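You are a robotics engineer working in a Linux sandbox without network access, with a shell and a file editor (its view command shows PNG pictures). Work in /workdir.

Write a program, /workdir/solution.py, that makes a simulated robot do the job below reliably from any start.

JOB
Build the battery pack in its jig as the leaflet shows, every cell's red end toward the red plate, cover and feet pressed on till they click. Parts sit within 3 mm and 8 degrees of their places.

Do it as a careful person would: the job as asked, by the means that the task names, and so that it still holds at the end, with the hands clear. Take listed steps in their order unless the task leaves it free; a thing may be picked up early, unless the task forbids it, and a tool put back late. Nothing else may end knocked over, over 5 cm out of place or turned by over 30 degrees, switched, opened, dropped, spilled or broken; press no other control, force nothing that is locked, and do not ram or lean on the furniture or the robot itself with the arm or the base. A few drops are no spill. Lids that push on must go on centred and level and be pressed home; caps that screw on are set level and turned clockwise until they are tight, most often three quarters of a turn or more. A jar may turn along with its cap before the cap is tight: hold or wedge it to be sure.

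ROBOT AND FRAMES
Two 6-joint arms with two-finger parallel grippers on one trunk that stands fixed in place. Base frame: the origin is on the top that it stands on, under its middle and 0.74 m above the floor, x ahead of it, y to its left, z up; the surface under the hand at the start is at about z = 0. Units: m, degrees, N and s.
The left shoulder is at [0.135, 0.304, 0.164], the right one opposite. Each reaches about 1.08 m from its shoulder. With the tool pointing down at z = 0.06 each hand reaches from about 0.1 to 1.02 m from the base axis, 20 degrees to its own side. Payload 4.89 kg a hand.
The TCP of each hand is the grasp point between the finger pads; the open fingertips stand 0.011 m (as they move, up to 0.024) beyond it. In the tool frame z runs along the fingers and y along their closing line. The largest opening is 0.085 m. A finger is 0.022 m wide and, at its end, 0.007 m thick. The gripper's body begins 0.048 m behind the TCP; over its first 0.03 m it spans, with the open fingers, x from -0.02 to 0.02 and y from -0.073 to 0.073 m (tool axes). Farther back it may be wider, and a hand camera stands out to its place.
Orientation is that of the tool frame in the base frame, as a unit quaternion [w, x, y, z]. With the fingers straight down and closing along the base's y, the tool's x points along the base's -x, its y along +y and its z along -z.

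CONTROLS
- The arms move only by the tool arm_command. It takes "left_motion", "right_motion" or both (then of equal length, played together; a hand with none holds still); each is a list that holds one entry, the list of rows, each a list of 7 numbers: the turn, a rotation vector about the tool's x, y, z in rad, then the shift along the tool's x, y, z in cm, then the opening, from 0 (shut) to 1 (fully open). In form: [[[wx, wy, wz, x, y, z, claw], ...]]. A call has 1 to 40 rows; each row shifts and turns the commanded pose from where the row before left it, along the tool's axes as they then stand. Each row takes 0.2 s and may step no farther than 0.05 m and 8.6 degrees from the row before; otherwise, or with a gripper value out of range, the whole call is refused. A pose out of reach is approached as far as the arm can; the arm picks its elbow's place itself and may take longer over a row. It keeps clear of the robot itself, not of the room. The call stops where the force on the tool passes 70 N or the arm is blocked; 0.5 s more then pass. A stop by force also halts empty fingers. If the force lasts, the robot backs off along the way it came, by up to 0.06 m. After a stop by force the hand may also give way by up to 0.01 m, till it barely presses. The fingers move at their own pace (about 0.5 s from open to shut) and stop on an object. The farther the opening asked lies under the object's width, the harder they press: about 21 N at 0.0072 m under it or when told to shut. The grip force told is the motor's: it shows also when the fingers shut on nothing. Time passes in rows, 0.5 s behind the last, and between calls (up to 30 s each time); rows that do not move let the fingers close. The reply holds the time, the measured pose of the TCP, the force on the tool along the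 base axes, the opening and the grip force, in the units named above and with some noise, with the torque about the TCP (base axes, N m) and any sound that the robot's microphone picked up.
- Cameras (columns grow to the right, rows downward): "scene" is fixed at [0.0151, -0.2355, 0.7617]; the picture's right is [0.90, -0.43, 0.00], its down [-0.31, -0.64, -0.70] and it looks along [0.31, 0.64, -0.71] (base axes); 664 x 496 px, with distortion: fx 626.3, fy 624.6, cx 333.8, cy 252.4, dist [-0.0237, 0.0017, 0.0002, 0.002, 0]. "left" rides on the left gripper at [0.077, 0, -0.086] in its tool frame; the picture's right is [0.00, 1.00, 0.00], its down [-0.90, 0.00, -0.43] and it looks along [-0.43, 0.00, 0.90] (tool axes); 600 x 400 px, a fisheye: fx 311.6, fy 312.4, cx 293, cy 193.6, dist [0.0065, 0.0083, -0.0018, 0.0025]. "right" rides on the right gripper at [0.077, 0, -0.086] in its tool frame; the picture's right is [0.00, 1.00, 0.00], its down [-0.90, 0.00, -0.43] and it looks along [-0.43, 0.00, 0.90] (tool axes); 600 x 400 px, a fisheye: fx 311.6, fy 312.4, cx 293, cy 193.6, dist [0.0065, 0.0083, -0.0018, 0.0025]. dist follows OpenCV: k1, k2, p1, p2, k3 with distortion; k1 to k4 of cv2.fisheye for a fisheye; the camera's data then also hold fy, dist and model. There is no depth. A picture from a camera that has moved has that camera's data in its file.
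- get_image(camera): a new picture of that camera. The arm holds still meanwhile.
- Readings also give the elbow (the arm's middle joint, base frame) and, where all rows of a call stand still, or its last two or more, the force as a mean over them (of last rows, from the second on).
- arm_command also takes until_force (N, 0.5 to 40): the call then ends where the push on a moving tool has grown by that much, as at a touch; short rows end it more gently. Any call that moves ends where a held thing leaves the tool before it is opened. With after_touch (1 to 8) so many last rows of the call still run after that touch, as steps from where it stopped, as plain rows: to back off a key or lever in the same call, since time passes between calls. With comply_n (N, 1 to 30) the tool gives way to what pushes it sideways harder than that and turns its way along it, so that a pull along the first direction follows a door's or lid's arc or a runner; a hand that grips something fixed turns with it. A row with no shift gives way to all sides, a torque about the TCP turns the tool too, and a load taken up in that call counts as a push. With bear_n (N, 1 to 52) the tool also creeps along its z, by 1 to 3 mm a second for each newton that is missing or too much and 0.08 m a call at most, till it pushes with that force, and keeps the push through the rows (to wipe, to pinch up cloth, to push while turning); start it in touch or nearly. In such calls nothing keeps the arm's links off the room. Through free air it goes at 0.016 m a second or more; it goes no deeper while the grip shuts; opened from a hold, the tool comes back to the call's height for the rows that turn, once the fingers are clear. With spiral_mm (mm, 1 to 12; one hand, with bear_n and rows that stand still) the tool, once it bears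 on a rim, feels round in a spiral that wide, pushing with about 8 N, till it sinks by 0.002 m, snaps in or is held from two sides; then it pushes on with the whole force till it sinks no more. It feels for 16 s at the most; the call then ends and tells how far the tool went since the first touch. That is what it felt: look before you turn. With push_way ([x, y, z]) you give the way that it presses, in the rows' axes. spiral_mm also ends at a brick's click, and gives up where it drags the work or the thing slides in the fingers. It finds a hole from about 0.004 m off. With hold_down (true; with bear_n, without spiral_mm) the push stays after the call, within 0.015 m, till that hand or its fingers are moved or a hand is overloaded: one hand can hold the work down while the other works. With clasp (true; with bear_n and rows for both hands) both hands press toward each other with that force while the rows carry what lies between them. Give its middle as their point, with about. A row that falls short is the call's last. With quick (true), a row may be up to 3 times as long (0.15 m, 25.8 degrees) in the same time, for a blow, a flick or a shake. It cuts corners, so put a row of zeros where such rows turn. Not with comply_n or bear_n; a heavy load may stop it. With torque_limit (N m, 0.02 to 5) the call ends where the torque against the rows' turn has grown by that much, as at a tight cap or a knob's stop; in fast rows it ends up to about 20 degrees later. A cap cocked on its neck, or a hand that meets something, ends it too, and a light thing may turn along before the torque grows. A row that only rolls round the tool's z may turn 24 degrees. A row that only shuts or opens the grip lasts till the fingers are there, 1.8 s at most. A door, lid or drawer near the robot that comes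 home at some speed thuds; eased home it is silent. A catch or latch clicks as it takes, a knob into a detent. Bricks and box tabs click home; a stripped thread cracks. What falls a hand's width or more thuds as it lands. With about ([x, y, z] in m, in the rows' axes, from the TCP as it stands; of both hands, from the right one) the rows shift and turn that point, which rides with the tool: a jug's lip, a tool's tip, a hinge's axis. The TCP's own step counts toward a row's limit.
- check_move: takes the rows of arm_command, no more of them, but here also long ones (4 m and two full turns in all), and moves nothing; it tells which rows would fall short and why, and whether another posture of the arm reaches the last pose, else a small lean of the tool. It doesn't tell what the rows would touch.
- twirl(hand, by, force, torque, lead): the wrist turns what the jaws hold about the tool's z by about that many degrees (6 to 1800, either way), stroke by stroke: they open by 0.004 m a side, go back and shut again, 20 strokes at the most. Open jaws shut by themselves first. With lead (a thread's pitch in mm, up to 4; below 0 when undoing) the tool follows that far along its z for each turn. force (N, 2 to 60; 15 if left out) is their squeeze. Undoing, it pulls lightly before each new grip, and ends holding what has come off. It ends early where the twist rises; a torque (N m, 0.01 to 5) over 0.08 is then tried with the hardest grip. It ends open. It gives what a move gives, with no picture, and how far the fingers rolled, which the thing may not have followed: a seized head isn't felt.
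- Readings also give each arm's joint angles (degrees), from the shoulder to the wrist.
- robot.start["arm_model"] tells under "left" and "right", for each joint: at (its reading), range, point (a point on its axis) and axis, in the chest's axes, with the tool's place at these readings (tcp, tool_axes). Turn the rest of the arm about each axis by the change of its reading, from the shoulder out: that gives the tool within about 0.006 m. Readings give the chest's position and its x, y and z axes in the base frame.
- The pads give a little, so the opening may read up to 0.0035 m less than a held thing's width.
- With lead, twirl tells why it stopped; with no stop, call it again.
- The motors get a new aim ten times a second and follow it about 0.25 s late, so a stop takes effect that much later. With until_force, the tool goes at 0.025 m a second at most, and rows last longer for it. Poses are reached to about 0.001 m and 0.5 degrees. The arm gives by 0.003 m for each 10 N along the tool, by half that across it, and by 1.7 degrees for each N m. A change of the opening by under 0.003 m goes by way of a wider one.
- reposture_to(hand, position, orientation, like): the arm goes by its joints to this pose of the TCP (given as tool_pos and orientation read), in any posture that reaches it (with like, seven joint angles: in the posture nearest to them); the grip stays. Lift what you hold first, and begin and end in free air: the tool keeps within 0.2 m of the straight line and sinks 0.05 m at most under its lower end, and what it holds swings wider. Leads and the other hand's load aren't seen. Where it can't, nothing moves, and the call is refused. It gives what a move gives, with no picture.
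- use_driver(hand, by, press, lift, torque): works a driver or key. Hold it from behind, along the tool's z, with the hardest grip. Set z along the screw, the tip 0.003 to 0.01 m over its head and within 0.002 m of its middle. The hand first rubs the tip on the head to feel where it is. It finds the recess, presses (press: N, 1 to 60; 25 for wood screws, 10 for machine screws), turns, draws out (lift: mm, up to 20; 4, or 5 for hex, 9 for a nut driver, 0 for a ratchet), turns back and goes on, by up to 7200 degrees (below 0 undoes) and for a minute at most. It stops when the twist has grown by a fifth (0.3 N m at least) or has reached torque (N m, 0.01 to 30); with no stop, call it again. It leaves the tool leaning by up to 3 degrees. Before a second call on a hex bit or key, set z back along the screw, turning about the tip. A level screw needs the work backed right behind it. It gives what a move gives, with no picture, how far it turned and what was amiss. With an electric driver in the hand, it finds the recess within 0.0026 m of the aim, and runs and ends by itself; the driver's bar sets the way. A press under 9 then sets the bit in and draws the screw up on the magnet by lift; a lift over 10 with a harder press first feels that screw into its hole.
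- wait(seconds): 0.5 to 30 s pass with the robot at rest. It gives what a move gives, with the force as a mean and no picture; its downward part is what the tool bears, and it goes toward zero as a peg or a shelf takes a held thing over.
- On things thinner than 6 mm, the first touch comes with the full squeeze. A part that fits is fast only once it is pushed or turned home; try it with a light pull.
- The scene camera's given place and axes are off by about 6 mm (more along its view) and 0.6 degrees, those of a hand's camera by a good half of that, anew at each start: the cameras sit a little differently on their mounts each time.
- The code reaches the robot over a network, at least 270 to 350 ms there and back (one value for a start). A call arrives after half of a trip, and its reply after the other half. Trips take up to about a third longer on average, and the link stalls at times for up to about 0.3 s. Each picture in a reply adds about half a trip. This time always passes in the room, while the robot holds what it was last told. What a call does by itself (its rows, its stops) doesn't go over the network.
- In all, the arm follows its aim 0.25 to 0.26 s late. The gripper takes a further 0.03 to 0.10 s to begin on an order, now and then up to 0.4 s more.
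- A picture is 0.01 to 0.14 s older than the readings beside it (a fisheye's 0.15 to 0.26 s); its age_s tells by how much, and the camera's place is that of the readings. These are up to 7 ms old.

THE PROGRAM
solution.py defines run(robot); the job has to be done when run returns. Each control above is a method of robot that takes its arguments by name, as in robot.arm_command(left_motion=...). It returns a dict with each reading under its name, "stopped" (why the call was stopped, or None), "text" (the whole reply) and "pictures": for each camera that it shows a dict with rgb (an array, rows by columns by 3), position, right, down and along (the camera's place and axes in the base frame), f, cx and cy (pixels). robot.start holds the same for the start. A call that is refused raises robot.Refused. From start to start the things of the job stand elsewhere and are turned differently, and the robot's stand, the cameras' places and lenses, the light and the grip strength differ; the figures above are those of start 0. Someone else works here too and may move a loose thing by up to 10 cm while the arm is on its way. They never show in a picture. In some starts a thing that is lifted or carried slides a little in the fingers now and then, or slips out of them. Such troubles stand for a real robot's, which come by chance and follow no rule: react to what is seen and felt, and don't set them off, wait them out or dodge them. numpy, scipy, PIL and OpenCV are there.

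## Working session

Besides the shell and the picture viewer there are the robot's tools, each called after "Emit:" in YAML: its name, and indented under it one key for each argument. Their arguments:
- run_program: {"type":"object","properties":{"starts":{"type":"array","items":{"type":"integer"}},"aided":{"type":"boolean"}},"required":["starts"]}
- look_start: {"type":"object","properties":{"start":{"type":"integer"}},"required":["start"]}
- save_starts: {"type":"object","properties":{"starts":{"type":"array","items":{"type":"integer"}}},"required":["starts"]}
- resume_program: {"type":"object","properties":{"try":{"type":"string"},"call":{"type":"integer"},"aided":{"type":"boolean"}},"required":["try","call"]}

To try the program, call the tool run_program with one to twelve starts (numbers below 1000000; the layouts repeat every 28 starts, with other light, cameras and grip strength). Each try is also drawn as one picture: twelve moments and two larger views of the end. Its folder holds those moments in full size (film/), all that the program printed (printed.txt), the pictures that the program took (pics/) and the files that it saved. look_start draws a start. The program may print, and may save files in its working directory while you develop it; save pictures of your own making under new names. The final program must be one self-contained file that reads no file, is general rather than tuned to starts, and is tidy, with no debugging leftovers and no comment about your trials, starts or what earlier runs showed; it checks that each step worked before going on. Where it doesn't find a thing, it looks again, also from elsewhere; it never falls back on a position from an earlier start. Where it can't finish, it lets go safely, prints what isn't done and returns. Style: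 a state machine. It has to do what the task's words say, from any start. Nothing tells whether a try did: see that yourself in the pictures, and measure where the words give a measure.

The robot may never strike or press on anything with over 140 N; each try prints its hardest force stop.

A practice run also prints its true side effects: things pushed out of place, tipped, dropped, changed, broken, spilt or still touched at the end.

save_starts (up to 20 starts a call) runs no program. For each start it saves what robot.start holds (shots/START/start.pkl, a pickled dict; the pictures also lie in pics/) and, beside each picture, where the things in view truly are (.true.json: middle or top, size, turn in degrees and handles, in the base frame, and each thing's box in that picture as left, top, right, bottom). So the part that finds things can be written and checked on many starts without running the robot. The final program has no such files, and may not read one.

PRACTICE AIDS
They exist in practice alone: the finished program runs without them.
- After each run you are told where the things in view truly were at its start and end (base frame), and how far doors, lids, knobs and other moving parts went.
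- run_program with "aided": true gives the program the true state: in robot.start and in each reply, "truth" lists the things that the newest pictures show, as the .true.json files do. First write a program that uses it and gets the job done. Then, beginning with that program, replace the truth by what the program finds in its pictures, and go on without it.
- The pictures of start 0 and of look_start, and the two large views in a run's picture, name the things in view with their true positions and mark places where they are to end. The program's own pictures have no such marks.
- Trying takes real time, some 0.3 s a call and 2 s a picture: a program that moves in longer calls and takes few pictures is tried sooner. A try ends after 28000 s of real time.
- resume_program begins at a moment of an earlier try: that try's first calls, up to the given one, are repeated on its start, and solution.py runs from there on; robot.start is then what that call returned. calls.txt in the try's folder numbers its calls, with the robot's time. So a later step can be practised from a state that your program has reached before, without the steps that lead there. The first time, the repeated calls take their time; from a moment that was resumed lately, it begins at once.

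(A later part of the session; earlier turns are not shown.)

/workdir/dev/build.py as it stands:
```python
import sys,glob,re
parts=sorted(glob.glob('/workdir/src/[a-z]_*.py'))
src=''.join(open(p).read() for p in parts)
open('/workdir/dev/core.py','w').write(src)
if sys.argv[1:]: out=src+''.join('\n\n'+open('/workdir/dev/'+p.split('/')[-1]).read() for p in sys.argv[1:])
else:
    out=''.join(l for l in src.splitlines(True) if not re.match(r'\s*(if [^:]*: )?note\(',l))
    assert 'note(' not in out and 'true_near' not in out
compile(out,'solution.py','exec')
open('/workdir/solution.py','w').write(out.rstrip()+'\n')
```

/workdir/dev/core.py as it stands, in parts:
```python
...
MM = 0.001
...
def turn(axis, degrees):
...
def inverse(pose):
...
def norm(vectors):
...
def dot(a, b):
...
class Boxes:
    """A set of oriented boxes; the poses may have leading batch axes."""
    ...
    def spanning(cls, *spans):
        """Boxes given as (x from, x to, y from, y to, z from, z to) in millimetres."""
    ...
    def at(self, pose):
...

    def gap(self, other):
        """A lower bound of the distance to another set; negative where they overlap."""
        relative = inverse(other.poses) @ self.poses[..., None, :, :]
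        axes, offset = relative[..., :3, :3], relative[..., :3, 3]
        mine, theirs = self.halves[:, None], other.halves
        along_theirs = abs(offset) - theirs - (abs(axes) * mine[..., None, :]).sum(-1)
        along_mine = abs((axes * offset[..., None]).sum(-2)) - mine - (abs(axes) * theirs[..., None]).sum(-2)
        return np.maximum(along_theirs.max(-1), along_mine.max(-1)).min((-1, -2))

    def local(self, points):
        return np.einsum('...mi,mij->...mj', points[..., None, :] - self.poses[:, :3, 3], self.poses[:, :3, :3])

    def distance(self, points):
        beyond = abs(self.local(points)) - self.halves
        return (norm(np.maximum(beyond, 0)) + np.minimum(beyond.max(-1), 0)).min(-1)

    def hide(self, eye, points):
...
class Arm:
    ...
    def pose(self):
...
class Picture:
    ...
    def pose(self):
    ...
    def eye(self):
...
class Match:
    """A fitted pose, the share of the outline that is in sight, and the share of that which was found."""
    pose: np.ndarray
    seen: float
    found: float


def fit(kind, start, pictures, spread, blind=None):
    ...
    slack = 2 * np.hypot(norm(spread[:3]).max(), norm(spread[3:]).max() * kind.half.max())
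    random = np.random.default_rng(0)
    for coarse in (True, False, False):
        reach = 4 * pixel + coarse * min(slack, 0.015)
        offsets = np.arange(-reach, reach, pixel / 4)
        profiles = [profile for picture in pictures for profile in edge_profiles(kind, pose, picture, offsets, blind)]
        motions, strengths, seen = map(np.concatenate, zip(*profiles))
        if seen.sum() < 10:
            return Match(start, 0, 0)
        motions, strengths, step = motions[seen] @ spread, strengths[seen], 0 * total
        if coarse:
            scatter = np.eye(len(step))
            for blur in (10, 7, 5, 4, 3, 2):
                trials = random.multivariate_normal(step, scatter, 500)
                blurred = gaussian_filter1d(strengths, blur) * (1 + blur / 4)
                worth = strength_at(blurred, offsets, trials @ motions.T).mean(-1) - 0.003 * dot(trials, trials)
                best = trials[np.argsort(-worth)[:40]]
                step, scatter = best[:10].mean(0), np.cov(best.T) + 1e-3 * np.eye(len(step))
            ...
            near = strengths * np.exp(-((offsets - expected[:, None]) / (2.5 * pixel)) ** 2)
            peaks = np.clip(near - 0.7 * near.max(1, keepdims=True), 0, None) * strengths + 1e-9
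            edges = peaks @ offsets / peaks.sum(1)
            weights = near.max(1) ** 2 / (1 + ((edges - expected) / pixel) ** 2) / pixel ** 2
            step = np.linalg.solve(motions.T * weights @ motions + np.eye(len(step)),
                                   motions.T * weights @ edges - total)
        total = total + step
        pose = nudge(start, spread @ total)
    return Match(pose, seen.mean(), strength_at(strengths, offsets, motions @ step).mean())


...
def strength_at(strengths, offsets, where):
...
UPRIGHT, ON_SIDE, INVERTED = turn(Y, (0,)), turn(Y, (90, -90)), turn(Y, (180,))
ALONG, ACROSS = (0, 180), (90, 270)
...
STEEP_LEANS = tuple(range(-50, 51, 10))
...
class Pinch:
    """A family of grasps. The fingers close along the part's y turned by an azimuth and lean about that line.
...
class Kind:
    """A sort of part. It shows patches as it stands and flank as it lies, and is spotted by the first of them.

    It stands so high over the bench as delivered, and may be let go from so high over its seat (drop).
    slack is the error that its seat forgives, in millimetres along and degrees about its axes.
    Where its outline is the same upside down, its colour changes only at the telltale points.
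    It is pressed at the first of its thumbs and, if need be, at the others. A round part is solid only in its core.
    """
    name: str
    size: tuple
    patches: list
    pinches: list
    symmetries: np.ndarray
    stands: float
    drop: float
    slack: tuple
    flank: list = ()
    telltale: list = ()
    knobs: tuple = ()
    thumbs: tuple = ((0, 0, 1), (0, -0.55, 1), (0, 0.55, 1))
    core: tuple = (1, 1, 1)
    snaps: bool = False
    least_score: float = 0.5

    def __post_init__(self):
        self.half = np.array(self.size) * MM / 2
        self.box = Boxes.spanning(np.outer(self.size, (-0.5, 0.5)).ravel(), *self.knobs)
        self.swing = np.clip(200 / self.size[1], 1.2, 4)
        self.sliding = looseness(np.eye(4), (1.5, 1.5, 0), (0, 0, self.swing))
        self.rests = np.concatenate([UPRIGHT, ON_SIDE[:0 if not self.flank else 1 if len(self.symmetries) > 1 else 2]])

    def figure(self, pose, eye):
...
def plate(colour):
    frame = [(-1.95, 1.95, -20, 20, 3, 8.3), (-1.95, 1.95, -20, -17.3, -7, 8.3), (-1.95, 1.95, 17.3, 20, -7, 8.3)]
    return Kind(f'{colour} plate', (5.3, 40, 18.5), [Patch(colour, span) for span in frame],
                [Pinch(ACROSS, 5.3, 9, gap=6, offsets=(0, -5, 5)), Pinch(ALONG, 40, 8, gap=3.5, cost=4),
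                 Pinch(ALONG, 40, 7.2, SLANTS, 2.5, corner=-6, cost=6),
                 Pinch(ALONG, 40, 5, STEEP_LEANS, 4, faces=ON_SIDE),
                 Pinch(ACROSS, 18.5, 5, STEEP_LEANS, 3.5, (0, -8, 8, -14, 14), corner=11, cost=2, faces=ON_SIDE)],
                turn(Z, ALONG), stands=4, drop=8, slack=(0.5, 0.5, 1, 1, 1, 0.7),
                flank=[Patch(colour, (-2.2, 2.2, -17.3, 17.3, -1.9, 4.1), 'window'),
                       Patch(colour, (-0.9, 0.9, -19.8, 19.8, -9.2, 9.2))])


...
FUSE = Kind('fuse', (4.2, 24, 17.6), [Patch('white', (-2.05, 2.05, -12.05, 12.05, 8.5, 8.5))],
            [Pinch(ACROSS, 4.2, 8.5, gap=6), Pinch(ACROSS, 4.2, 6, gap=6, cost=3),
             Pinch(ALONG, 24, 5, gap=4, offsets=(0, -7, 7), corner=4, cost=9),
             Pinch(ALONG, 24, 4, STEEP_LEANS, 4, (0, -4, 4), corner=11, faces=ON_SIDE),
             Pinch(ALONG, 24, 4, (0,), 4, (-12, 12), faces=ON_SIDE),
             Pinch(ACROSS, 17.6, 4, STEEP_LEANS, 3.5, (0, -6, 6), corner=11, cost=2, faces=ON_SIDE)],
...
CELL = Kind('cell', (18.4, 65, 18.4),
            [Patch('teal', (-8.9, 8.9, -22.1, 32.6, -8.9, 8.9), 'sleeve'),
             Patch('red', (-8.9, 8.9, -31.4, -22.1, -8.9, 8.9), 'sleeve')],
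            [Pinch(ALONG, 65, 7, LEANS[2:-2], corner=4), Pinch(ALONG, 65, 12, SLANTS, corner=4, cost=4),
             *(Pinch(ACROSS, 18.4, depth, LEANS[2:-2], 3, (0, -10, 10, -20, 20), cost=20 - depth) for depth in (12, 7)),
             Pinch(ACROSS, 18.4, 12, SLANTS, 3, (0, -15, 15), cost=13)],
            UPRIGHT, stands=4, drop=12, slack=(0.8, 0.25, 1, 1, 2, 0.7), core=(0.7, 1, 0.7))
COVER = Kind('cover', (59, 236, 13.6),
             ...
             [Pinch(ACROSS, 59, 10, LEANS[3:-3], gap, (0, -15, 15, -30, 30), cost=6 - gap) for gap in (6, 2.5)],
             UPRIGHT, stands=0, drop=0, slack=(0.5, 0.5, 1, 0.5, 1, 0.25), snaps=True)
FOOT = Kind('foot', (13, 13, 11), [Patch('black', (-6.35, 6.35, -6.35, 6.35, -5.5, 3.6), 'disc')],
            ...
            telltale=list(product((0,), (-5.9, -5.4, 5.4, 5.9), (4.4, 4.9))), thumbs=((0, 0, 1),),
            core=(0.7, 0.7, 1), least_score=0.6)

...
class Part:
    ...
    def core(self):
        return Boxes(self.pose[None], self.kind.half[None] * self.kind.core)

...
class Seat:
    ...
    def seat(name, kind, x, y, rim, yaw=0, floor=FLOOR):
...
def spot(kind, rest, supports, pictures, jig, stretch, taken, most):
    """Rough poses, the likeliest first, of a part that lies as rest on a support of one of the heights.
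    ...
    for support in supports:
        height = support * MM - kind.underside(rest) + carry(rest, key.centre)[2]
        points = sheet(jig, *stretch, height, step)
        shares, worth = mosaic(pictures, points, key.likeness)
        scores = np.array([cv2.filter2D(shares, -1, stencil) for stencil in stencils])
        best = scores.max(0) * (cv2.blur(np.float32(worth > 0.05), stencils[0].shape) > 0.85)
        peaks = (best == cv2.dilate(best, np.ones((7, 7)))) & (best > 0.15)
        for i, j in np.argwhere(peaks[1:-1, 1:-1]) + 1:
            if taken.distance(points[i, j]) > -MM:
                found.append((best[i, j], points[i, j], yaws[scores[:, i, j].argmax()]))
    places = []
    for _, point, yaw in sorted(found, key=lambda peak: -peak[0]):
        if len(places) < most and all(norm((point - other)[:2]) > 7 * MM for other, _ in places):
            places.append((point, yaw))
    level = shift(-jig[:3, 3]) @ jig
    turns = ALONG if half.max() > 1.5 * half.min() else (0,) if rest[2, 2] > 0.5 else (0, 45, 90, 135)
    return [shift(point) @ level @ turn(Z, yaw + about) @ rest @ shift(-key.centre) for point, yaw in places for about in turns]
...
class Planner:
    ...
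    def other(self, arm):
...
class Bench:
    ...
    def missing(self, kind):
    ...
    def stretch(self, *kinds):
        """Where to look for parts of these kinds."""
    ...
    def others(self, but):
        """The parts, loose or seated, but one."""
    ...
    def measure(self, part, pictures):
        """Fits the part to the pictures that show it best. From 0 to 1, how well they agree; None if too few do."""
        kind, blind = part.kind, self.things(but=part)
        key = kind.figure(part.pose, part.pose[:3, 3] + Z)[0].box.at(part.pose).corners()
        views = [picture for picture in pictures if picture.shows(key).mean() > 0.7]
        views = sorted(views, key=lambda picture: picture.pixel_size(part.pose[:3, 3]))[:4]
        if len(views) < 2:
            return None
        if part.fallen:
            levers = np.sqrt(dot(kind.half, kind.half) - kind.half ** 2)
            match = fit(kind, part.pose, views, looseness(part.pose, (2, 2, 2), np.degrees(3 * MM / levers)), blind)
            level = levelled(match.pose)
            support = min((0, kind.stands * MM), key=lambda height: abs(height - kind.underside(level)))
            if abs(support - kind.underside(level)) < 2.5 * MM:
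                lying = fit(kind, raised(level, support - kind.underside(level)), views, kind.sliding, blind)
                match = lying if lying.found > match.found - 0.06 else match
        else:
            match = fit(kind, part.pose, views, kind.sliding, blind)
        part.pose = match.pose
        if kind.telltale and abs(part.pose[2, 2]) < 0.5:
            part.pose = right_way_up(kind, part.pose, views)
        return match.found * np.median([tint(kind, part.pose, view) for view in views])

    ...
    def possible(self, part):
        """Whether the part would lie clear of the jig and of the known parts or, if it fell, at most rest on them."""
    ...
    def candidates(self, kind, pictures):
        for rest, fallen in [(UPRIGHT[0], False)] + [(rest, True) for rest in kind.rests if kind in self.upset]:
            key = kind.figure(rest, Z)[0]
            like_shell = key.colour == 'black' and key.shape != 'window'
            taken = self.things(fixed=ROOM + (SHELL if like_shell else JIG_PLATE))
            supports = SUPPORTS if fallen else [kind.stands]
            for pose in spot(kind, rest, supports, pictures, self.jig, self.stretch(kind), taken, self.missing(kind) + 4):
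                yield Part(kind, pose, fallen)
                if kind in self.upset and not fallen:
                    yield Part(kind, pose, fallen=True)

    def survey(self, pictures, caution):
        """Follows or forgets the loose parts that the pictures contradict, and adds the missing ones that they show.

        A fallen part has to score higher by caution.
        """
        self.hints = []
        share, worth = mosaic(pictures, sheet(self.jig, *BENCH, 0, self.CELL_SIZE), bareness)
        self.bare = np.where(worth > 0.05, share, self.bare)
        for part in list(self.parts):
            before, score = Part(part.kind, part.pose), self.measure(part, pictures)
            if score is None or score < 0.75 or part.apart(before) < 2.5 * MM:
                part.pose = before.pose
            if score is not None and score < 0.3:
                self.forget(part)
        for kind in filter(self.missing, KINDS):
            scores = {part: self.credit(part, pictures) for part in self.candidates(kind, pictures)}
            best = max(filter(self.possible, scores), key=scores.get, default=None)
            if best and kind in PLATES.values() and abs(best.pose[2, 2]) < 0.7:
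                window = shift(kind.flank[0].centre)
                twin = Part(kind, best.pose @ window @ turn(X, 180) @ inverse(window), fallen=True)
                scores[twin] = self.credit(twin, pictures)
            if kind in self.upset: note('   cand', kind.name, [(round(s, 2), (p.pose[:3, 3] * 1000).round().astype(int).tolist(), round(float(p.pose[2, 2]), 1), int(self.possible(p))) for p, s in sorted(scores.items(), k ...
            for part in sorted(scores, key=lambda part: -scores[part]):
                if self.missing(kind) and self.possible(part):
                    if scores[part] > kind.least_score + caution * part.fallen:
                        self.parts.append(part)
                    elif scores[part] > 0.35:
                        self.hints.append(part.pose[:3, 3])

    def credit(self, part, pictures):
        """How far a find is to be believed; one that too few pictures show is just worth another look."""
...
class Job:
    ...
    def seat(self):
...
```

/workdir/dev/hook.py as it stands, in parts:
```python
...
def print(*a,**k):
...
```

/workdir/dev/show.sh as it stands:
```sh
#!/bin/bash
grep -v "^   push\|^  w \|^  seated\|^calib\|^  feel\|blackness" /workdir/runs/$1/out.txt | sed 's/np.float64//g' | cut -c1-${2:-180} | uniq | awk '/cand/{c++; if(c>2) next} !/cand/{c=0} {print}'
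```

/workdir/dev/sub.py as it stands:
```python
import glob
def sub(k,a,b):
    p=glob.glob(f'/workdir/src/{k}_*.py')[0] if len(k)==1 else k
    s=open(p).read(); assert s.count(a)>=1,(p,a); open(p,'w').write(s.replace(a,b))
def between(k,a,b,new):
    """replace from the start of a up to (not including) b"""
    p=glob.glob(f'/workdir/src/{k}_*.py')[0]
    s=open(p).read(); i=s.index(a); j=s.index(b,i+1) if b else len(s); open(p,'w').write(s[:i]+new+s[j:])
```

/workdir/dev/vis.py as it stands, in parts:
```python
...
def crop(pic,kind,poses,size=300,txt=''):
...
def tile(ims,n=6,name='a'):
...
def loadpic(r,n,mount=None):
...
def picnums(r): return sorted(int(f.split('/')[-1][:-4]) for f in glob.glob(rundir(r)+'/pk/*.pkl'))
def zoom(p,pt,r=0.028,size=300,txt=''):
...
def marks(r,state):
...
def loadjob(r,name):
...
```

View /workdir/view/a.png

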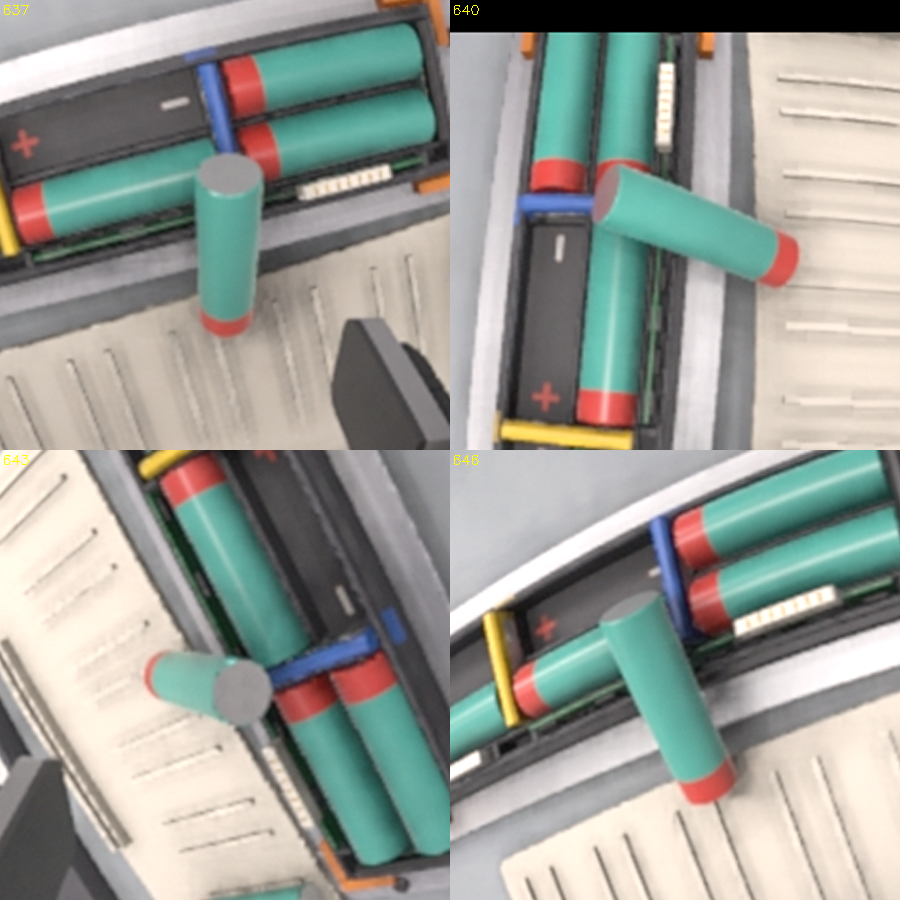

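```bash
cd /workdir/dev; cat > e.py <<'E'
from sub import *
sub('d',"""    It is pressed at the first of its thumbs and, if need be, at the others. A round part is solid only in its core.
""","""    It is pressed at the first of its thumbs and, if need be, at the others. A round or hollow part is solid only
    in its core. Fallen, it is looked for level and with its ends tipped by each of tips.
""")
sub('d',"    core: tuple = (1, 1, 1)\n","    core: tuple = None\n    tips: tuple = ()\n")
sub('d',"""        self.box = Boxes.spanning(np.outer(self.size, (-0.5, 0.5)).ravel(), *self.knobs)
""","""        span = np.outer(self.size, (-0.5, 0.5)).ravel()
        self.box, self.solid = Boxes.spanning(span, *self.knobs), Boxes.spanning(self.core or span)
""")
sub('d',"""        self.rests = np.concatenate([UPRIGHT, ON_SIDE[:0 if not self.flank else 1 if len(self.symmetries) > 1 else 2]])
""","""        sides = ON_SIDE[:0 if not self.flank else 1 if len(self.symmetries) > 1 else 2]
        self.rests = np.concatenate([turn(X, (0, *self.tips)), sides])
""")
sub('d',"core=(0.7, 1, 0.7))","\n            core=(-6.4, 6.4, -32.5, 32.5, -6.4, 6.4), tips=(-30, 30))")
sub('d',"0.7), \n","0.7),\n")
sub('d',"core=(0.7, 0.7, 1)","core=(-4.5, 4.5, -4.5, 4.5, -5.5, 5.5)")
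sub('d',"0.25), snaps=True)","0.25), snaps=True,\n             core=(-29.5, 29.5, -118, 118, 4.5, 6.8))")
sub('d',"Boxes(self.pose[None], self.kind.half[None] * self.kind.core)","self.kind.solid.at(self.pose)")
sub('d',"if taken.distance(points[i, j]) > -MM:","if taken.distance(points[i, j]) > 0.6 * kind.half.min() - 2.5 * MM:")
E
python3 e.py; python3 build.py snap.py hook.py; python3 re1.py '33_7:front cell 2:0:3' '33_7:front cell 2:0:5' '33_7:front cell 3:0:6' '33_7:cover:1:3' '32_3:front cell:0:3' 2>&1 | sed 's/np.float64//g'
```

```text
   cand cell [(0.72, [225, 292, 20], 1.0, 0), (0.67, [247, 148, 19], 1.0, 0), (0.6, [246, 291, 22], 1.0, 0)]
33_7:front cell 2:0:3 [] missing ['cell'] 7s APPROACH cell [325. 350.  13.] right 0 3 ['Seat']
   cand cell [(0.71, [325, 351, 14], 1.0, 0), (0.66, [246, 149, 23], 1.0, 0), (0.59, [273, 248, 29], 0.8, 0)]
33_7:front cell 2:0:5 [] missing ['cell'] 9s APPROACH cell [325. 350.  13.] right 0 3 ['Seat']
   cand cell [(0.65, [246, 149, 21], 1.0, 0), (0.4, [228, 305, 30], 1.0, 0), (0.4, [226, 295, 30], 1.0, 1)]
33_7:front cell 3:0:6 [] missing ['cell'] 8s the front cell 3 was not found
   cand cover [(0.81, [238, 218, 39], 1.0, 1), (0.47, [225, 199, 34], 1.0, 1), (0.4, [473, 325, 37], 1.0, 1)]
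33_7:cover:1:3 [('cover', [238.0, 218.0, 39.0], (0.96))] missing [] 4s APPROACH cover [238. 218.  39.] right 0 0 ['Seat']
   cand cell [(0.91, [225, 292, 17], 1.0, 1), (0.91, [225, 292, 18], 1.0, 1), (0.91, [225, 292, 17], 1.0, 1)]
32_3:front cell:0:3 [('cell', [225.0, 292.0, 17.0], (1.0))] missing [] 6s there is no way to take the cell to its seat
```

```bash
cd /workdir/dev; cat > e.py <<'E'
from sub import *
between('a',"    def gap(self, other):","    def local(self",'''    def gap(self, other):
        """A lower bound of the distance to another set, by separating axes; negative where they overlap."""
        relative = inverse(other.poses) @ self.poses[..., None, :, :]
        axes, offset = relative[..., :3, :3], relative[..., :3, 3]
        mine, theirs, _ = np.broadcast_arrays(self.halves[:, None], other.halves, offset)
        along_theirs = abs(offset) - theirs - (abs(axes) * mine[..., None, :]).sum(-1)
        along_mine = abs((axes * offset[..., None]).sum(-2)) - mine - (abs(axes) * theirs[..., None]).sum(-2)
        gaps = np.maximum(along_theirs.max(-1), along_mine.max(-1))
        near = gaps < 3 * MM
        normals = np.cross(np.eye(3)[:, None], np.swapaxes(axes[near], 1, 2)[:, None]).reshape(-1, 9, 3)
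        across = (abs(dot(normals, offset[near][:, None])) - dot(abs(normals), theirs[near][:, None])
                  - dot(abs(normals @ axes[near]), mine[near][:, None]))
        gaps[near] = np.maximum(gaps[near], ((across - 1e-6) / (norm(normals) + 1e-9)).max(-1))
        return gaps.min((-1, -2))

''')
E
python3 e.py; python3 build.py snap.py hook.py; cat > q1.py <<'E'
from vis import *
core.note=lambda *a:None
r='33_7'
job=loadjob(r,'634_SEARCH'); b=job.bench
for k in (3,5):
    P=[loadpic(r,n) for n in [n for n in picnums(r) if n>634][:k]]
    sc={p:b.credit(p,P) for p in b.candidates(CELL,P)}
    best=sorted(sc,key=sc.get)[::-1][:6]
    for p in best: print(round(sc[p],2),(p.pose[:3,3]*1000).round(),p.pose[:3,1].round(2),b.possible(p))
p=[p for p in best if abs(p.pose[0,3]-0.273)<0.01][0]
ims=[crop(q,CELL,[p.pose],400) for q in P[:3]]
print(b.measure(p,P),p.pose[:3,3],b.measure(p,P),p.pose[:3,3])
tile(ims+[crop(q,CELL,[p.pose],400) for q in P[:3]],3)
E
python3 q1.py
```

```text
0.72 [225. 292.  20.] [ 0.    1.   -0.03] False
0.67 [247. 148.  19.] [0.01 1.   0.01] False
0.6 [246. 291.  22.] [ 0.    1.   -0.06] False
0.59 [247. 148.  20.] [0.02 1.   0.07] False
0.52 [321. 348.  17.] [-0.99 -0.08  0.07] False
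0.48 [320. 347.  19.] [-0.99 -0.09  0.08] False
0.71 [325. 351.  14.] [-1.   -0.03  0.  ] False
0.66 [246. 149.  23.] [0.03 0.98 0.17] False
0.59 [273. 248.  29.] [-0.84  0.12  0.53] True
0.52 [247. 159.  21.] [-0.   -1.   -0.05] False
0.5 [273. 249.  28.] [-0.86  0.14  0.5 ] True
0.42 [264. 250.  34.] [ 0.84 -0.12 -0.52] True
0.6186973052670305 [0.27323053 0.24828616 0.02862614] 0.6187325153250134 [0.27323046 0.24828612 0.02862624]
```

View /workdir/view/a.png

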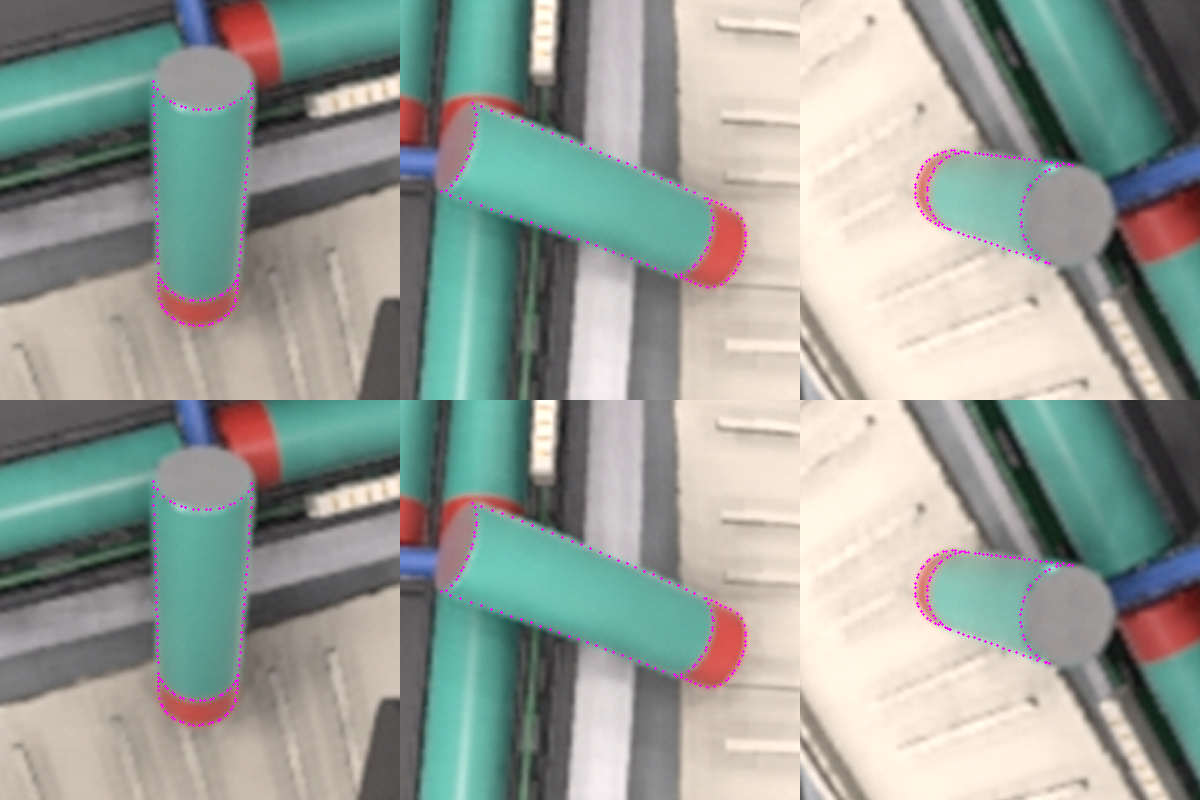

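```bash
cd /workdir/dev; cat > e.py <<'E'
from sub import *
sub('f',"""            for pose in spot(kind, rest, supports, pictures, self.jig, self.stretch(kind), taken, self.missing(kind) + 4):
""","""            most = sum(seat.kind is kind for seat in self.seats) + 4
            for pose in spot(kind, rest, supports, pictures, self.jig, self.stretch(kind), taken, most):
""")
E
python3 e.py; python3 build.py snap.py hook.py; bash show.sh 033_start20 200 | head -90;  grep -n "SEARCH" ../runs/033_start20/log.txt | head -30
```

```text
searched 6 []
black plate left pinch 0 cost 3.1 drop 5.0 ['Seat']
  hover [  0.    0.1 -10. ] 1.0 0.82 [('black co', [0, 1, 0], 0, -14.0), ('contact ', [0, 1, -8], 0, -104.0)]
SEATED black plate [('black co', [1, 1, 0], 0, 90.0)]
red plate left pinch 0 cost 6.9 drop 4.5 ['Seat']
  hover [-0.2  0.4 14.8] 1.0 0.7 [('red cont', [0, 0, 0], 0, -14.0)]
DROP GRASP 6 7 [0.232 0.66  0.079]
!! GRASP: harness drop
   cand red plate [(0.92, [231, 665, 13], 1.0, 1), (0.9, [231, 665, 13], 1.0, 1), (0.89, [231, 665, 13], 1.0, 1)]
searched 3 []
  FOUND []
red plate left pinch 0 cost 6.9 drop 4.5 ['Seat']
  hover [-0.4  0.2 -8.7] 1.0 0.77 [('red cont', [2, 0, 0], 11, -14.0)]
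SEATED red plate [('red cont', [0, 1, 0], 0, 90.0)]
yellow plate left pinch 0 cost 1.8 drop 1.0 ['Seat']
  hover [-3.9  2.1 15.9] 1.0 0.85 [('yellow c', [1, 0, 0], 5, -14.0)]
!! APPROACH: the yellow plate is not where it was seen
   cand yellow plate [((0.76), [307, 648, 13], 1.0, 1), ((0.76), [307, 648, 13], 1.0, 1), ((0.73), [307, 648, 13], 1.0, 1)]
searched 3 []
  FOUND []
yellow plate left pinch 0 cost 1.8 drop 1.0 ['Seat']
  hover [-0.3  0.2  1.8] 1.0 0.81 [('yellow c', [1, 0, 0], 5, -14.0)]
SEATED yellow plate [('yellow c', [1, 1, 0], 0, 90.0)]
blue plate left pinch 1 cost 18.4 drop 7.5 ['Seat']
  hover [  2.8  -0.5 -10.3] 1.0 0.84 [('blue con', [-1, 1, 0], 11, -14.0)]
DROP CARRY 33 36 [0.241 0.503 0.084]
!! CARRY: harness drop
   cand blue plate [(0.95, [244, 478, 18], -0.3, 1), (0.81, [250, 475, 10], 1.0, 0), (0.81, [250, 475, 10], 1.0, 0)]
searched 3 []
  FOUND [([0.244, 0.478, 0.018], 108, -18, [('blue con', [0, 1, -1], 110, 12.0)])]
!! PLAN: there is no way to take the blue plate to its seat
   cand blue plate [(0.94, [244, 478, 18], -0.3, 1), (0.83, [250, 476, 9], 1.0, 0), (0.83, [250, 476, 9], 1.0, 0)]
searched 3 []
  FOUND [([0.244, 0.478, 0.018], 108, -18, [('blue con', [0, 1, -1], 110, 12.0)])]
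!! PLAN: there is no way to take the blue plate to its seat
HARNESS gives up blue plate
board left pinch 0 cost 9.9 drop 8.0 ['Seat']
  hover [ 0.2  0.3 -0.7] 1.0 0.8 [('green pr', [0, 0, 4], 0, -96.0)]
DROP CARRY 0 9 [0.404 0.424 0.107]
!! CARRY: harness drop
   cand board [(0.79, [404, 431, 12], 1.0, 1), (0.76, [404, 431, 12], 1.0, 1), (0.76, [404, 431, 12], 1.0, 1)]
searched 3 []
  FOUND []
board left pinch 0 cost 9.9 drop 8.0 ['Seat']
  hover [-0.3  0.5 -6.3] 1.0 0.81 [('green pr', [0, 1, 4], 0, -96.0)]
SEATED board [('green pr', [1, 0, 3], 0, -90.0)]
fuse left pinch 0 cost 5.4 drop 7.5 ['Seat']
  hover [-1.2  0.1  2.3] 1.0 0.96 [('white th', [0, 1, 0], 0, -104.0)]
DROP CARRY 1 14 [0.353 0.591 0.105]
!! CARRY: harness drop
   cand fuse [(0.82, [402, 406, 10], 1.0, 1), (0.82, [402, 406, 10], 1.0, 1), (0.74, [463, 463, 12], 0.0, 0)]
searched 3 []
  FOUND [([0.402, 0.406, 0.01], 16, -24, [])]
fuse left pinch 0 cost 5.3 drop 7.5 ['Seat']
  hover [  3.2   0.8 -24.4] 1.0 0.48 []
!! APPROACH: the fuse is not where it was seen
   cand fuse [((0.77), [403, 431, 8], 0.8, 1), ((0.76), [404, 439, 9], 0.8, 1), ((0.76), [404, 439, 9], 0.8, 1)]
searched 3 []
  FOUND []
fuse left pinch 0 cost 4.9 drop 7.5 ['Seat']
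  hover [-0.4 -0.2  0.6] 1.0 0.57 []
!! GRASP: the fuse is not between the fingers
   cand fuse [(0.4, [253, 489, 13], 1.0, 0), (0.4, [253, 489, 13], 1.0, 1), (0.4, [253, 489, 13], 1.0, 0)]
   cand fuse [((0.5), [240, 294, 6], -0.0, 1), (0.4, [253, 489, 13], 1.0, 0), (0.4, [253, 489, 13], 1.0, 1)]
searched 14 []
  FOUND [([0.341, 0.632, 0.011], 86, 165, [('white th', [0, 1, 1], 90, -105.0)])]
fuse left pinch 4 cost 1.2 drop 0.0 ['Hold', 'Seat']
  hover [ 0. -0. -2.] 1.0 0.99 [('white th', [0, 1, 1], 90, -105.0)]
SEATED fuse [('white th', [0, 0, 1], 0, -90.0)]
back cell 1 left pinch 0 cost 3.5 drop 9.0 ['Seat']
  hover [-0.5  0.3  3.1] 1.0 0.95 [('teal lit', [0, 1, 0], 0, 174.0)]
!! PRESS: the back cell 1 stands proud
   cand cell [(0.9, [250, 491, 24], 1.0, 1), (0.9, [250, 491, 24], 1.0, 1), (0.49, [349, 458, 17], 1.0, 0)]
searched 3 []
  FOUND [([0.25, 0.491, 0.024], 1, 118, [('teal lit', [0, 1, 0], 1, -90.0)])]
!! PRESS: the back cell 1 stands proud
   cand cell [(0.89, [250, 491, 24], 1.0, 1), (0.89, [250, 491, 24], 1.0, 1), (0.75, [356, 534, 13], 1.0, 0)]
searched 3 []
  FOUND [([0.25, 0.491, 0.024], 1, 134, [('teal lit', [0, 1, 0], 0, -90.0)])]
back cell 1 left pinch 0 cost 3.3 drop 9.0 ['Seat']
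  hover [ 0.2  0.2 -1.6] 1.0 0.89 [('blue con', [-12, -13, -3], 144, 0.0), ('teal lit', [0, 0, 0], 0, -90.0)]
!! PRESS: the back cell 1 stands proud
   cand cell [(0.9, [249, 491, 22], 1.0, 1), (0.9, [249, 491, 22], 1.0, 1), (0.7, [344, 418, 13], 1.0, 0)]
searched 3 []
  FOUND [([0.249, 0.491, 0.022], 1, 81, [('teal lit', [0, 1, 1], 7, -90.0)])]
!! PRESS: the back cell 1 stands proud
   cand cell [(0.89, [249, 492, 23], 1.0, 1), (0.89, [249, 492, 22], 1.0, 1), (0.75, [355, 535, 13], 1.0, 0)]
searched 3 []
  FOUND [([0.249, 0.492, 0.023], 1, 159, [('teal lit', [0, 0, 0], 7, -90.0)])]
!! PLAN: there is no way to take the cell to its seat
37:== 34 SEARCH black plate cpu 4
105:== 90 SEARCH red plate cpu 18
155:== 129 SEARCH yellow plate cpu 26
215:== 176 SEARCH blue plate cpu 34
227:== 185 SEARCH blue plate cpu 42
239:== 194 SEARCH blue plate cpu 51
257:== 207 SEARCH board cpu 52
315:== 252 SEARCH fuse cpu 64
334:== 267 SEARCH fuse cpu 69
357:== 285 SEARCH fuse cpu 75
521:== 432 SEARCH back cell 1 cpu 182
573:== 480 SEARCH back cell 1 cpu 186
647:== 546 SEARCH back cell 1 cpu 190
700:== 595 SEARCH back cell 1 cpu 194
712:== 604 SEARCH back cell 1 cpu 199
765:== 653 SEARCH back cell 1 cpu 204
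779:== 663 SEARCH back cell 2 cpu 204
839:== 714 SEARCH back cell 2 cpu 210
1028:== 869 SEARCH front cell 3 cpu 216
1098:== 934 SEARCH front cell 3 cpu 296
1168:== 999 SEARCH front cell 3 cpu 373
1261:== 1084 SEARCH cover cpu 375
1368:== 1186 SEARCH cover cpu 465
1428:== 1243 SEARCH cover cpu 551
1536:== 1346 SEARCH cover cpu 622
1641:== 1446 SEARCH cover cpu 717
1705:== 1507 SEARCH cover cpu 799
1726:== 1523 SEARCH foot 1 cpu 799
1745:== 1538 SEARCH foot 1 cpu 804
1777:== 1564 SEARCH foot 1 cpu 809
```

```bash
cd /workdir/dev; python3 re1.py '33_20:blue:0:3' '33_20:fuse:0:3' '33_20:fuse:1:3' 2>&1 | sed 's/np.float64//g'; cat > q1.py <<'E'
from vis import *
r='33_20'
P=[loadpic(r,n) for n in [n for n in picnums(r) if n>176][:3]]
Q=[loadpic(r,n) for n in [n for n in picnums(r) if n>252][:3]]
tile([zoom(p,(0.244,0.478,0.018),0.04,400,str(p.n)) for p in P]+[zoom(p,(0.402,0.416,0.01),0.06,400,str(p.n)) for p in Q],3)
E
python3 q1.py
```

```text
   cand blue plate [(0.95, [244, 478, 18], -0.3, 1), (0.81, [250, 475, 10], 1.0, 0), (0.81, [250, 475, 10], 1.0, 0)]
33_20:blue:0:3 [('blue plate', [244.0, 478.0, 18.0], (-0.31))] missing [] 8s there is no way to take the blue plate to its seat
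   cand fuse [(0.82, [402, 406, 10], 1.0, 1), (0.82, [402, 406, 10], 1.0, 1), (0.74, [463, 463, 12], 0.0, 0)]
33_20:fuse:0:3 [('fuse', [402.0, 406.0, 10.0], (0.96))] missing [] 5s APPROACH fuse [402. 406.  10.] left 0 5 ['Seat']
   cand fuse [((0.77), [403, 431, 8], 0.8, 1), ((0.76), [404, 439, 9], 0.8, 1), ((0.76), [404, 439, 9], 0.8, 1)]
33_20:fuse:1:3 [] missing [] 5s APPROACH fuse [409. 438.  13.] left 0 5 ['Seat']
```

View /workdir/view/a.png

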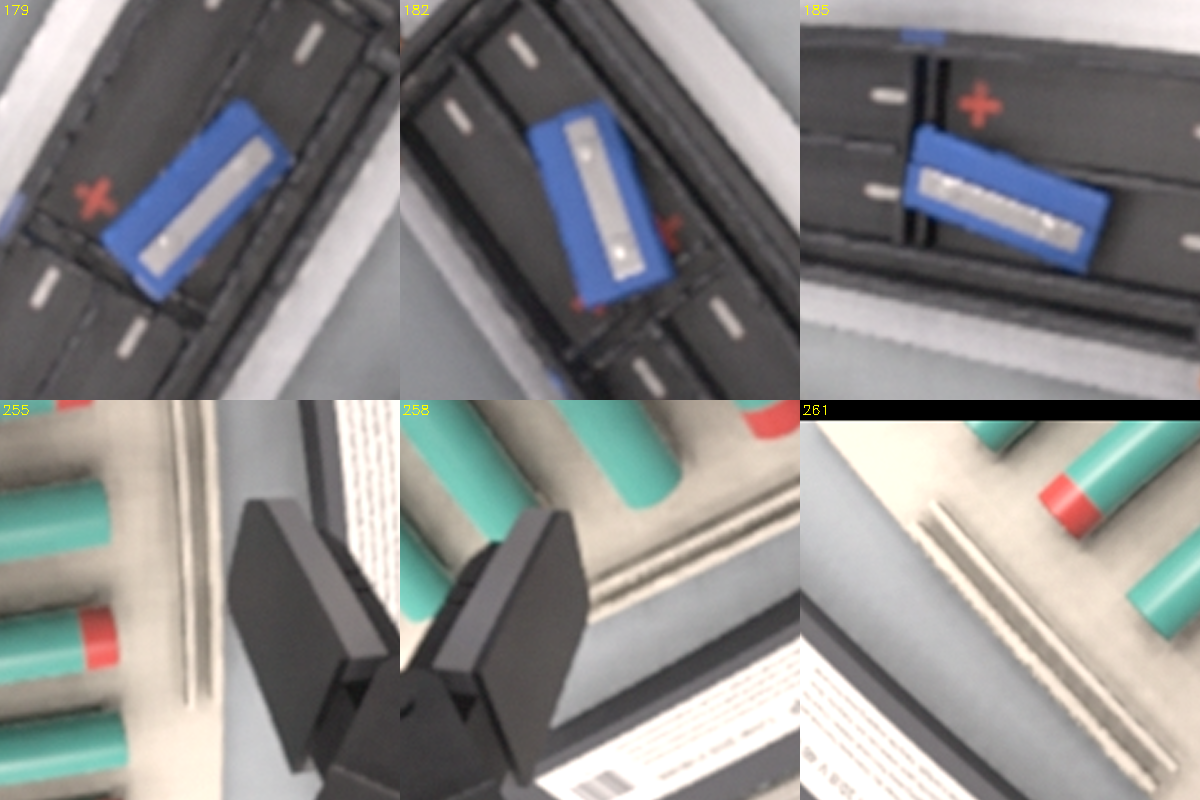

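```bash
cd /workdir/dev; cat > e.py <<'E'
from sub import *
sub('c','''    """A fitted pose, the share of the outline that is in sight, and the share of that which was found."""
    pose: np.ndarray
    seen: float
    found: float
''','''    """A fitted pose, the share of the outline in sight, and the share of that, and of its ends, that was found."""
    pose: np.ndarray
    seen: float = 0
    found: float = 0
    ends: float = 0
''')
sub('c',"return Match(start, 0, 0)","return Match(start)")
sub('c',"""        motions, strengths, step = motions[seen] @ spread""","""        at_ends = abs(motions[seen, :3] @ pose[:3, 1]) > 0.8
        motions, strengths, step = motions[seen] @ spread""")
sub('c',"""    return Match(pose, seen.mean(), strength_at(strengths, offsets, motions @ step).mean())
""","""    found = strength_at(strengths, offsets, motions @ step)
    return Match(pose, seen.mean(), found.mean(), found[at_ends].mean() if at_ends.any() else 1)
""")
E
python3 e.py; python3 build.py snap.py hook.py; cat > q2.py <<'E'
from vis import *
import collections,os
core.note=lambda *a:None
last=[]
_fit=core.fit
def f(*a,**k):
    m=_fit(*a,**k); last.append(m); return m
core.fit=f
R=collections.defaultdict(list)
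for r in ['28_28','28_31','28_33','28_36','28_38','28_42','28_45','28_48','32_3','32_15','33_7','33_20']:
    try:
        m=marks(r,'PLAN')[0][0]; job=loadjob(r,f'{m}_PLAN')
    except Exception as e: print(r,e); continue
    P=[loadpic(r,n) for n in picnums(r) if n<=m]
    for p in P:
        c=[a for a in job.arms if a.side==p.side][0].camera; p.camera=c
    for part in job.bench.parts:
        s=job.bench.measure(part,P)
        if s is not None: R[part.kind.name].append((round(float(s),2),round(float(last[-1].ends),2)))
for k,v in R.items(): print(k,sorted(v,key=lambda x:x[1])[:12])
for r,m,k in [('33_20',252,3),('33_20',267,3),('33_20',285,14),('33_7',419,3),('32_3',None,3),('32_15',None,3)]:
    if m is None:
        ms=[n for n,s in marks(r,'SEARCH') if s.startswith('fuse')]
        if not ms: continue
        m=ms[0]
    job=loadjob(r,f'{m}_SEARCH'); b=job.bench
    P=[loadpic(r,n) for n in [n for n in picnums(r) if n>m][:k]]
    out=[]
    for p in b.candidates(FUSE,P):
        s=b.measure(p,P)
        if s and s>0.5 and b.possible(p): out.append((round(float(s),2),round(float(last[-1].ends),2),(p.pose[:3,3]*1000).round().astype(int).tolist()))
    print(r,m,sorted(out)[::-1][:6])
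E
python3 q2.py
```

```text
cell [(0.8, 0.88), (0.83, 0.88), (0.82, 0.89), (0.81, 0.89), (0.83, 0.89), (0.86, 0.9), (0.84, 0.9), (0.74, 0.9), (0.87, 0.9), (0.82, 0.91), (0.85, 0.91), (0.86, 0.92)]
cover [(0.75, 0.75), (0.81, 0.84), (0.7, 0.85), (0.64, 0.85), (0.61, 0.86), (0.81, 0.87), (0.78, 0.9), (0.88, 0.92), (0.58, 0.93), (0.76, 0.93), (0.71, 0.94), (0.82, 0.95)]
red plate [(0.77, 0.6), (0.73, 0.65), (0.75, 0.7), (0.75, 0.73), (0.78, 0.74), (0.77, 0.74), (0.71, 0.75), (0.76, 0.76), (0.82, 0.77), (0.76, 0.84), (0.81, 0.99), (0.88, 1.0)]
yellow plate [(0.76, 0.43), (0.78, 0.53), (0.89, 0.59), (0.79, 0.7), (0.7, 0.72), (0.84, 0.73), (0.77, 0.74), (0.88, 0.75), (0.84, 0.75), (0.88, 0.85), (0.89, 0.89), (0.87, 0.91)]
blue plate [(0.84, 0.47), (0.71, 0.69), (0.74, 0.72), (0.81, 0.76), (0.81, 0.78), (0.8, 0.8), (0.83, 0.81), (0.86, 0.84), (0.81, 0.89), (0.77, 0.92), (0.84, 0.93), (0.86, 0.95)]
fuse [(0.94, 0.73), (0.85, 0.85), (0.9, 0.87), (0.91, 0.93), (0.82, 0.94), (0.96, 0.95), (0.86, 0.97), (0.9, 0.98), (0.93, 0.98), (0.94, 0.98), (0.88, 0.99), (0.95, 0.99)]
black plate [(0.77, 0.65), (0.66, 0.67), (0.77, 0.7), (0.82, 0.73), (0.79, 0.76), (0.83, 0.78), (0.8, 0.79), (0.8, 0.83), (0.74, 0.85), (0.82, 0.89), (0.75, 0.93), (0.83, 1.0)]
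foot [(0.79, 0.85), (0.92, 0.91), (0.93, 0.92), (0.9, 0.94), (0.92, 0.94), (0.91, 0.95), (0.87, 0.95), (0.96, 0.96), (0.95, 0.97), (0.98, 0.97), (0.91, 0.97), (0.96, 0.97)]
board [(0.72, 0.85), (0.67, 0.87), (0.68, 0.88), (0.6, 0.88), (0.69, 0.89), (0.68, 0.9), (0.73, 0.9), (0.63, 0.9), (0.62, 0.91), (0.69, 0.92), (0.61, 0.93), (0.73, 0.94)]
33_20 252 [(0.85, 0.14, [402, 406, 10]), (0.85, 0.13, [402, 406, 10]), (0.75, 0.91, [461, 466, 11]), (0.73, 0.88, [461, 466, 11]), (0.72, 0.2, [403, 406, 13]), (0.71, 0.19, [403, 406, 13])]
33_20 267 [(0.8, 0.09, [403, 431, 8]), (0.79, 0.24, [404, 439, 9]), (0.79, 0.23, [404, 439, 9]), (0.76, 0.31, [400, 405, 6]), (0.76, 0.23, [402, 430, 8]), (0.75, 0.3, [400, 405, 6])]
33_20 285 [(0.91, 0.94, [341, 632, 11]), (0.53, 0.45, [240, 294, 6])]
33_7 419 [(0.98, 0.94, [415, 445, 16]), (0.98, 0.94, [415, 445, 16]), (0.98, 0.94, [414, 445, 16]), (0.98, 0.94, [414, 445, 16]), (0.57, 0.7, [412, 444, 13]), (0.56, 0.7, [412, 444, 13])]
32_3 255 []
32_15 271 [(0.73, 0.94, [325, 695, 11])]
```

```bash
cd /workdir/dev; cat > e.py <<'E'
from sub import *
sub('d',"core=(-29.5, 29.5, -118, 118, 4.5, 6.8)","core=(-29.5, 29.5, -118, 118, 2.5, 6.8)")
sub('f',"return match.found * np.median(","return min(match.found, 1.7 * match.ends) * np.median(")
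sub('f',"A fallen part has to score higher by caution.","A part that may have fallen has to score higher by caution.")
sub('f',"caution * part.fallen","caution * (kind in self.upset)")
sub('d',"""                 Pinch(ACROSS, 18.5, 5, STEEP_LEANS, 3.5, (0, -8, 8, -14, 14), corner=11, cost=2, faces=ON_SIDE)],
""","""                 Pinch(ACROSS, 18.5, 5, STEEP_LEANS, 3.5, (0, -8, 8, -14, 14), corner=11, cost=2, faces=ON_SIDE),
                 Pinch(ACROSS, 18.5, 3.5, STEEP_LEANS, 2, (0, -8, 8, -14, 14), corner=11, cost=12, faces=ON_SIDE),
                 Pinch(ALONG, 40, 3.5, STEEP_LEANS, 2, (0, -4, 4), corner=11, cost=12, faces=ON_SIDE)],
""")
E
python3 e.py; python3 build.py snap.py hook.py;  python3 re1.py '33_20:blue:0:3' '33_20:fuse:0:3' '33_20:fuse:1:3' '33_7:cover:1:3' '33_7:front cell 2:0:7' 2>&1 | sed 's/np.float64//g'; bash show.sh 033_start7 200 | head -50
```

```text
   cand blue plate [(0.95, [244, 478, 18], -0.3, 1), (0.81, [250, 475, 10], 1.0, 0), (0.81, [250, 475, 10], 1.0, 0)]
33_20:blue:0:3 [('blue plate', [244.0, 478.0, 18.0], (-0.31))] missing [] 8s there is no way to take the blue plate to its seat
   cand fuse [(0.74, [463, 463, 12], 0.0, 0), (0.72, [461, 466, 11], -0.0, 0), (0.7, [461, 466, 11], 0.0, 0)]
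33_20:fuse:0:3 [] missing ['fuse'] 5s the fuse was not found
   cand fuse [((0.46), [408, 428, 13], 1.0, 1), ((0.46), [408, 428, 13], 1.0, 1), ((0.45), [406, 405, 9], 1.0, 1)]
33_20:fuse:1:3 [] missing ['fuse'] 5s the fuse was not found
   cand cover [(0.81, [238, 218, 39], 1.0, 1), (0.47, [225, 199, 34], 1.0, 1), (0.4, [473, 325, 37], 1.0, 1)]
33_7:cover:1:3 [('cover', [238.0, 218.0, 39.0], (0.96))] missing [] 4s APPROACH cover [238. 218.  39.] right 0 0 ['Seat']
   cand cell [(0.71, [325, 351, 14], 1.0, 0), (0.66, [246, 149, 23], 1.0, 0), (0.59, [273, 248, 29], 0.8, 1)]
33_7:front cell 2:0:7 [('cell', [273.0, 248.0, 29.0], (0.85))] missing [] 12s APPROACH cell [273. 248.  29.] right 0 3 ['Seat']
searched 8 []
black plate left pinch 0 cost 3.5 drop 6.0 ['Seat']
  hover [ 0.2 -0.5 17.5] 1.0 0.61 [('black co', [1, 0, 0], 0, 1.0), ('contact ', [1, 0, -8], 0, -89.0)]
DROP GRASP 6 7 [0.341 0.431 0.079]
!! GRASP: harness drop
   cand black plate [(0.79, [340, 442, 13], 1.0, 1), (0.76, [340, 442, 13], 1.0, 1), (0.76, [340, 442, 13], 1.0, 1)]
searched 3 []
  FOUND []
black plate left pinch 0 cost 3.5 drop 6.0 ['Seat']
  hover [ 0.1 -0.4 19.4] 1.0 0.59 [('black co', [1, 0, 0], 0, 1.0), ('contact ', [1, 1, -8], 0, -89.0)]
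SEATED black plate [('black co', [0, 1, 0], 0, 90.0)]
red plate left pinch 0 cost 6.6 drop 4.0 ['Seat']
  hover [-0.1 -0.5  3.8] 1.0 0.86 [('red cont', [1, 0, 0], 0, 1.0)]
SEATED red plate [('red cont', [1, 0, 0], 0, -90.0)]
yellow plate right pinch 0 cost 0.5 drop 0.5 ['Seat']
  hover [ 0.5 -0.7  2.1] 1.0 0.8 [('yellow c', [1, 1, 0], 0, 1.0)]
DROP GRASP 6 7 [0.38  0.441 0.079]
!! GRASP: harness drop
   cand yellow plate [(0.92, [380, 445, 12], 0.2, 1), (0.92, [380, 445, 12], 0.2, 1), (0.79, [380, 445, 12], 0.4, 1)]
searched 3 []
  FOUND [([0.38, 0.445, 0.012], 80, 0, [('yellow c', [0, 1, 0], 82, 1.0)])]
yellow plate right pinch 3 cost 0.8 drop 0.0 ['Hold', 'Seat']
  hover [-0.2  0.3 -9.5] 1.0 0.96 [('yellow c', [1, 0, 0], 82, 1.0)]
!! GRASP: the yellow plate is not between the fingers
   cand yellow plate [(0.9, [380, 447, 11], 0.2, 1), (0.8, [386, 447, 7], 1.0, 1), (0.78, [380, 447, 11], 0.5, 1)]
searched 3 []
  FOUND [([0.38, 0.447, 0.011], 81, 1, [('yellow c', [0, 0, 1], 82, 2.0)])]
yellow plate right pinch 3 cost 0.4 drop 0.0 ['Hold', 'Seat']
  hover [ 0.4 -0.1  9.6] 1.0 0.95 [('yellow c', [0, 0, 1], 82, 2.0)]
!! GRASP: the yellow plate is not between the fingers
   cand yellow plate [(0.92, [380, 447, 11], 0.2, 1), (0.73, [381, 447, 11], 0.3, 1), (0.73, [381, 447, 11], 0.3, 1)]
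searched 3 []
  FOUND [([0.38, 0.447, 0.011], 81, 1, [('yellow c', [0, 0, 1], 82, 2.0)])]
yellow plate right pinch 4 cost 2.8 drop 0.0 ['NoneType']
  hover [0.1 0.5 5.7] 1.0 0.97 [('yellow c', [0, 0, 1], 82, 2.0)]
   cand yellow plate [(0.89, [379, 98, 3], -0.0, 1), (0.72, [379, 91, -1], 1.0, 0), (0.72, [379, 91, -1], 1.0, 0)]
searched 3 []
  FOUND [([0.379, 0.098, 0.003], 90, -88, [('yellow c', [0, 0, 0], 90, -88.0)])]
yellow plate right pinch 3 cost 0.0 drop 0.0 ['Hold', 'Seat']
  hover [-0.2  0.7  0.5] 1.0 0.95 [('yellow c', [0, -1, 0], 90, -88.0)]
SEATED yellow plate [('yellow c', [1, 0, 0], 0, -90.0)]
blue plate left pinch 1 cost 10.0 drop 4.0 ['Seat']
  hover [-0.2  0.5 22.3] 1.0 0.94 [('blue con', [0, 0, 0], 0, 2.0)]
SEATED blue plate [('blue con', [0, 0, 0], 0, -90.0)]
board left pinch 0 cost 3.0 drop 5.5 ['Seat']
  hover [-0.2  0.3  1. ] 1.0 0.79 [('green pr', [0, 0, 4], 0, -87.0)]
DROP CARRY 2 6 [0.292 0.238 0.081]
!! CARRY: harness drop
   cand board [(0.75, [310, 258, 24], 0.0, 1), (0.5, [313, 327, 25], 0.0, 1), (0.43, [291, 329, 25], -0.1, 1)]
searched 3 []
```

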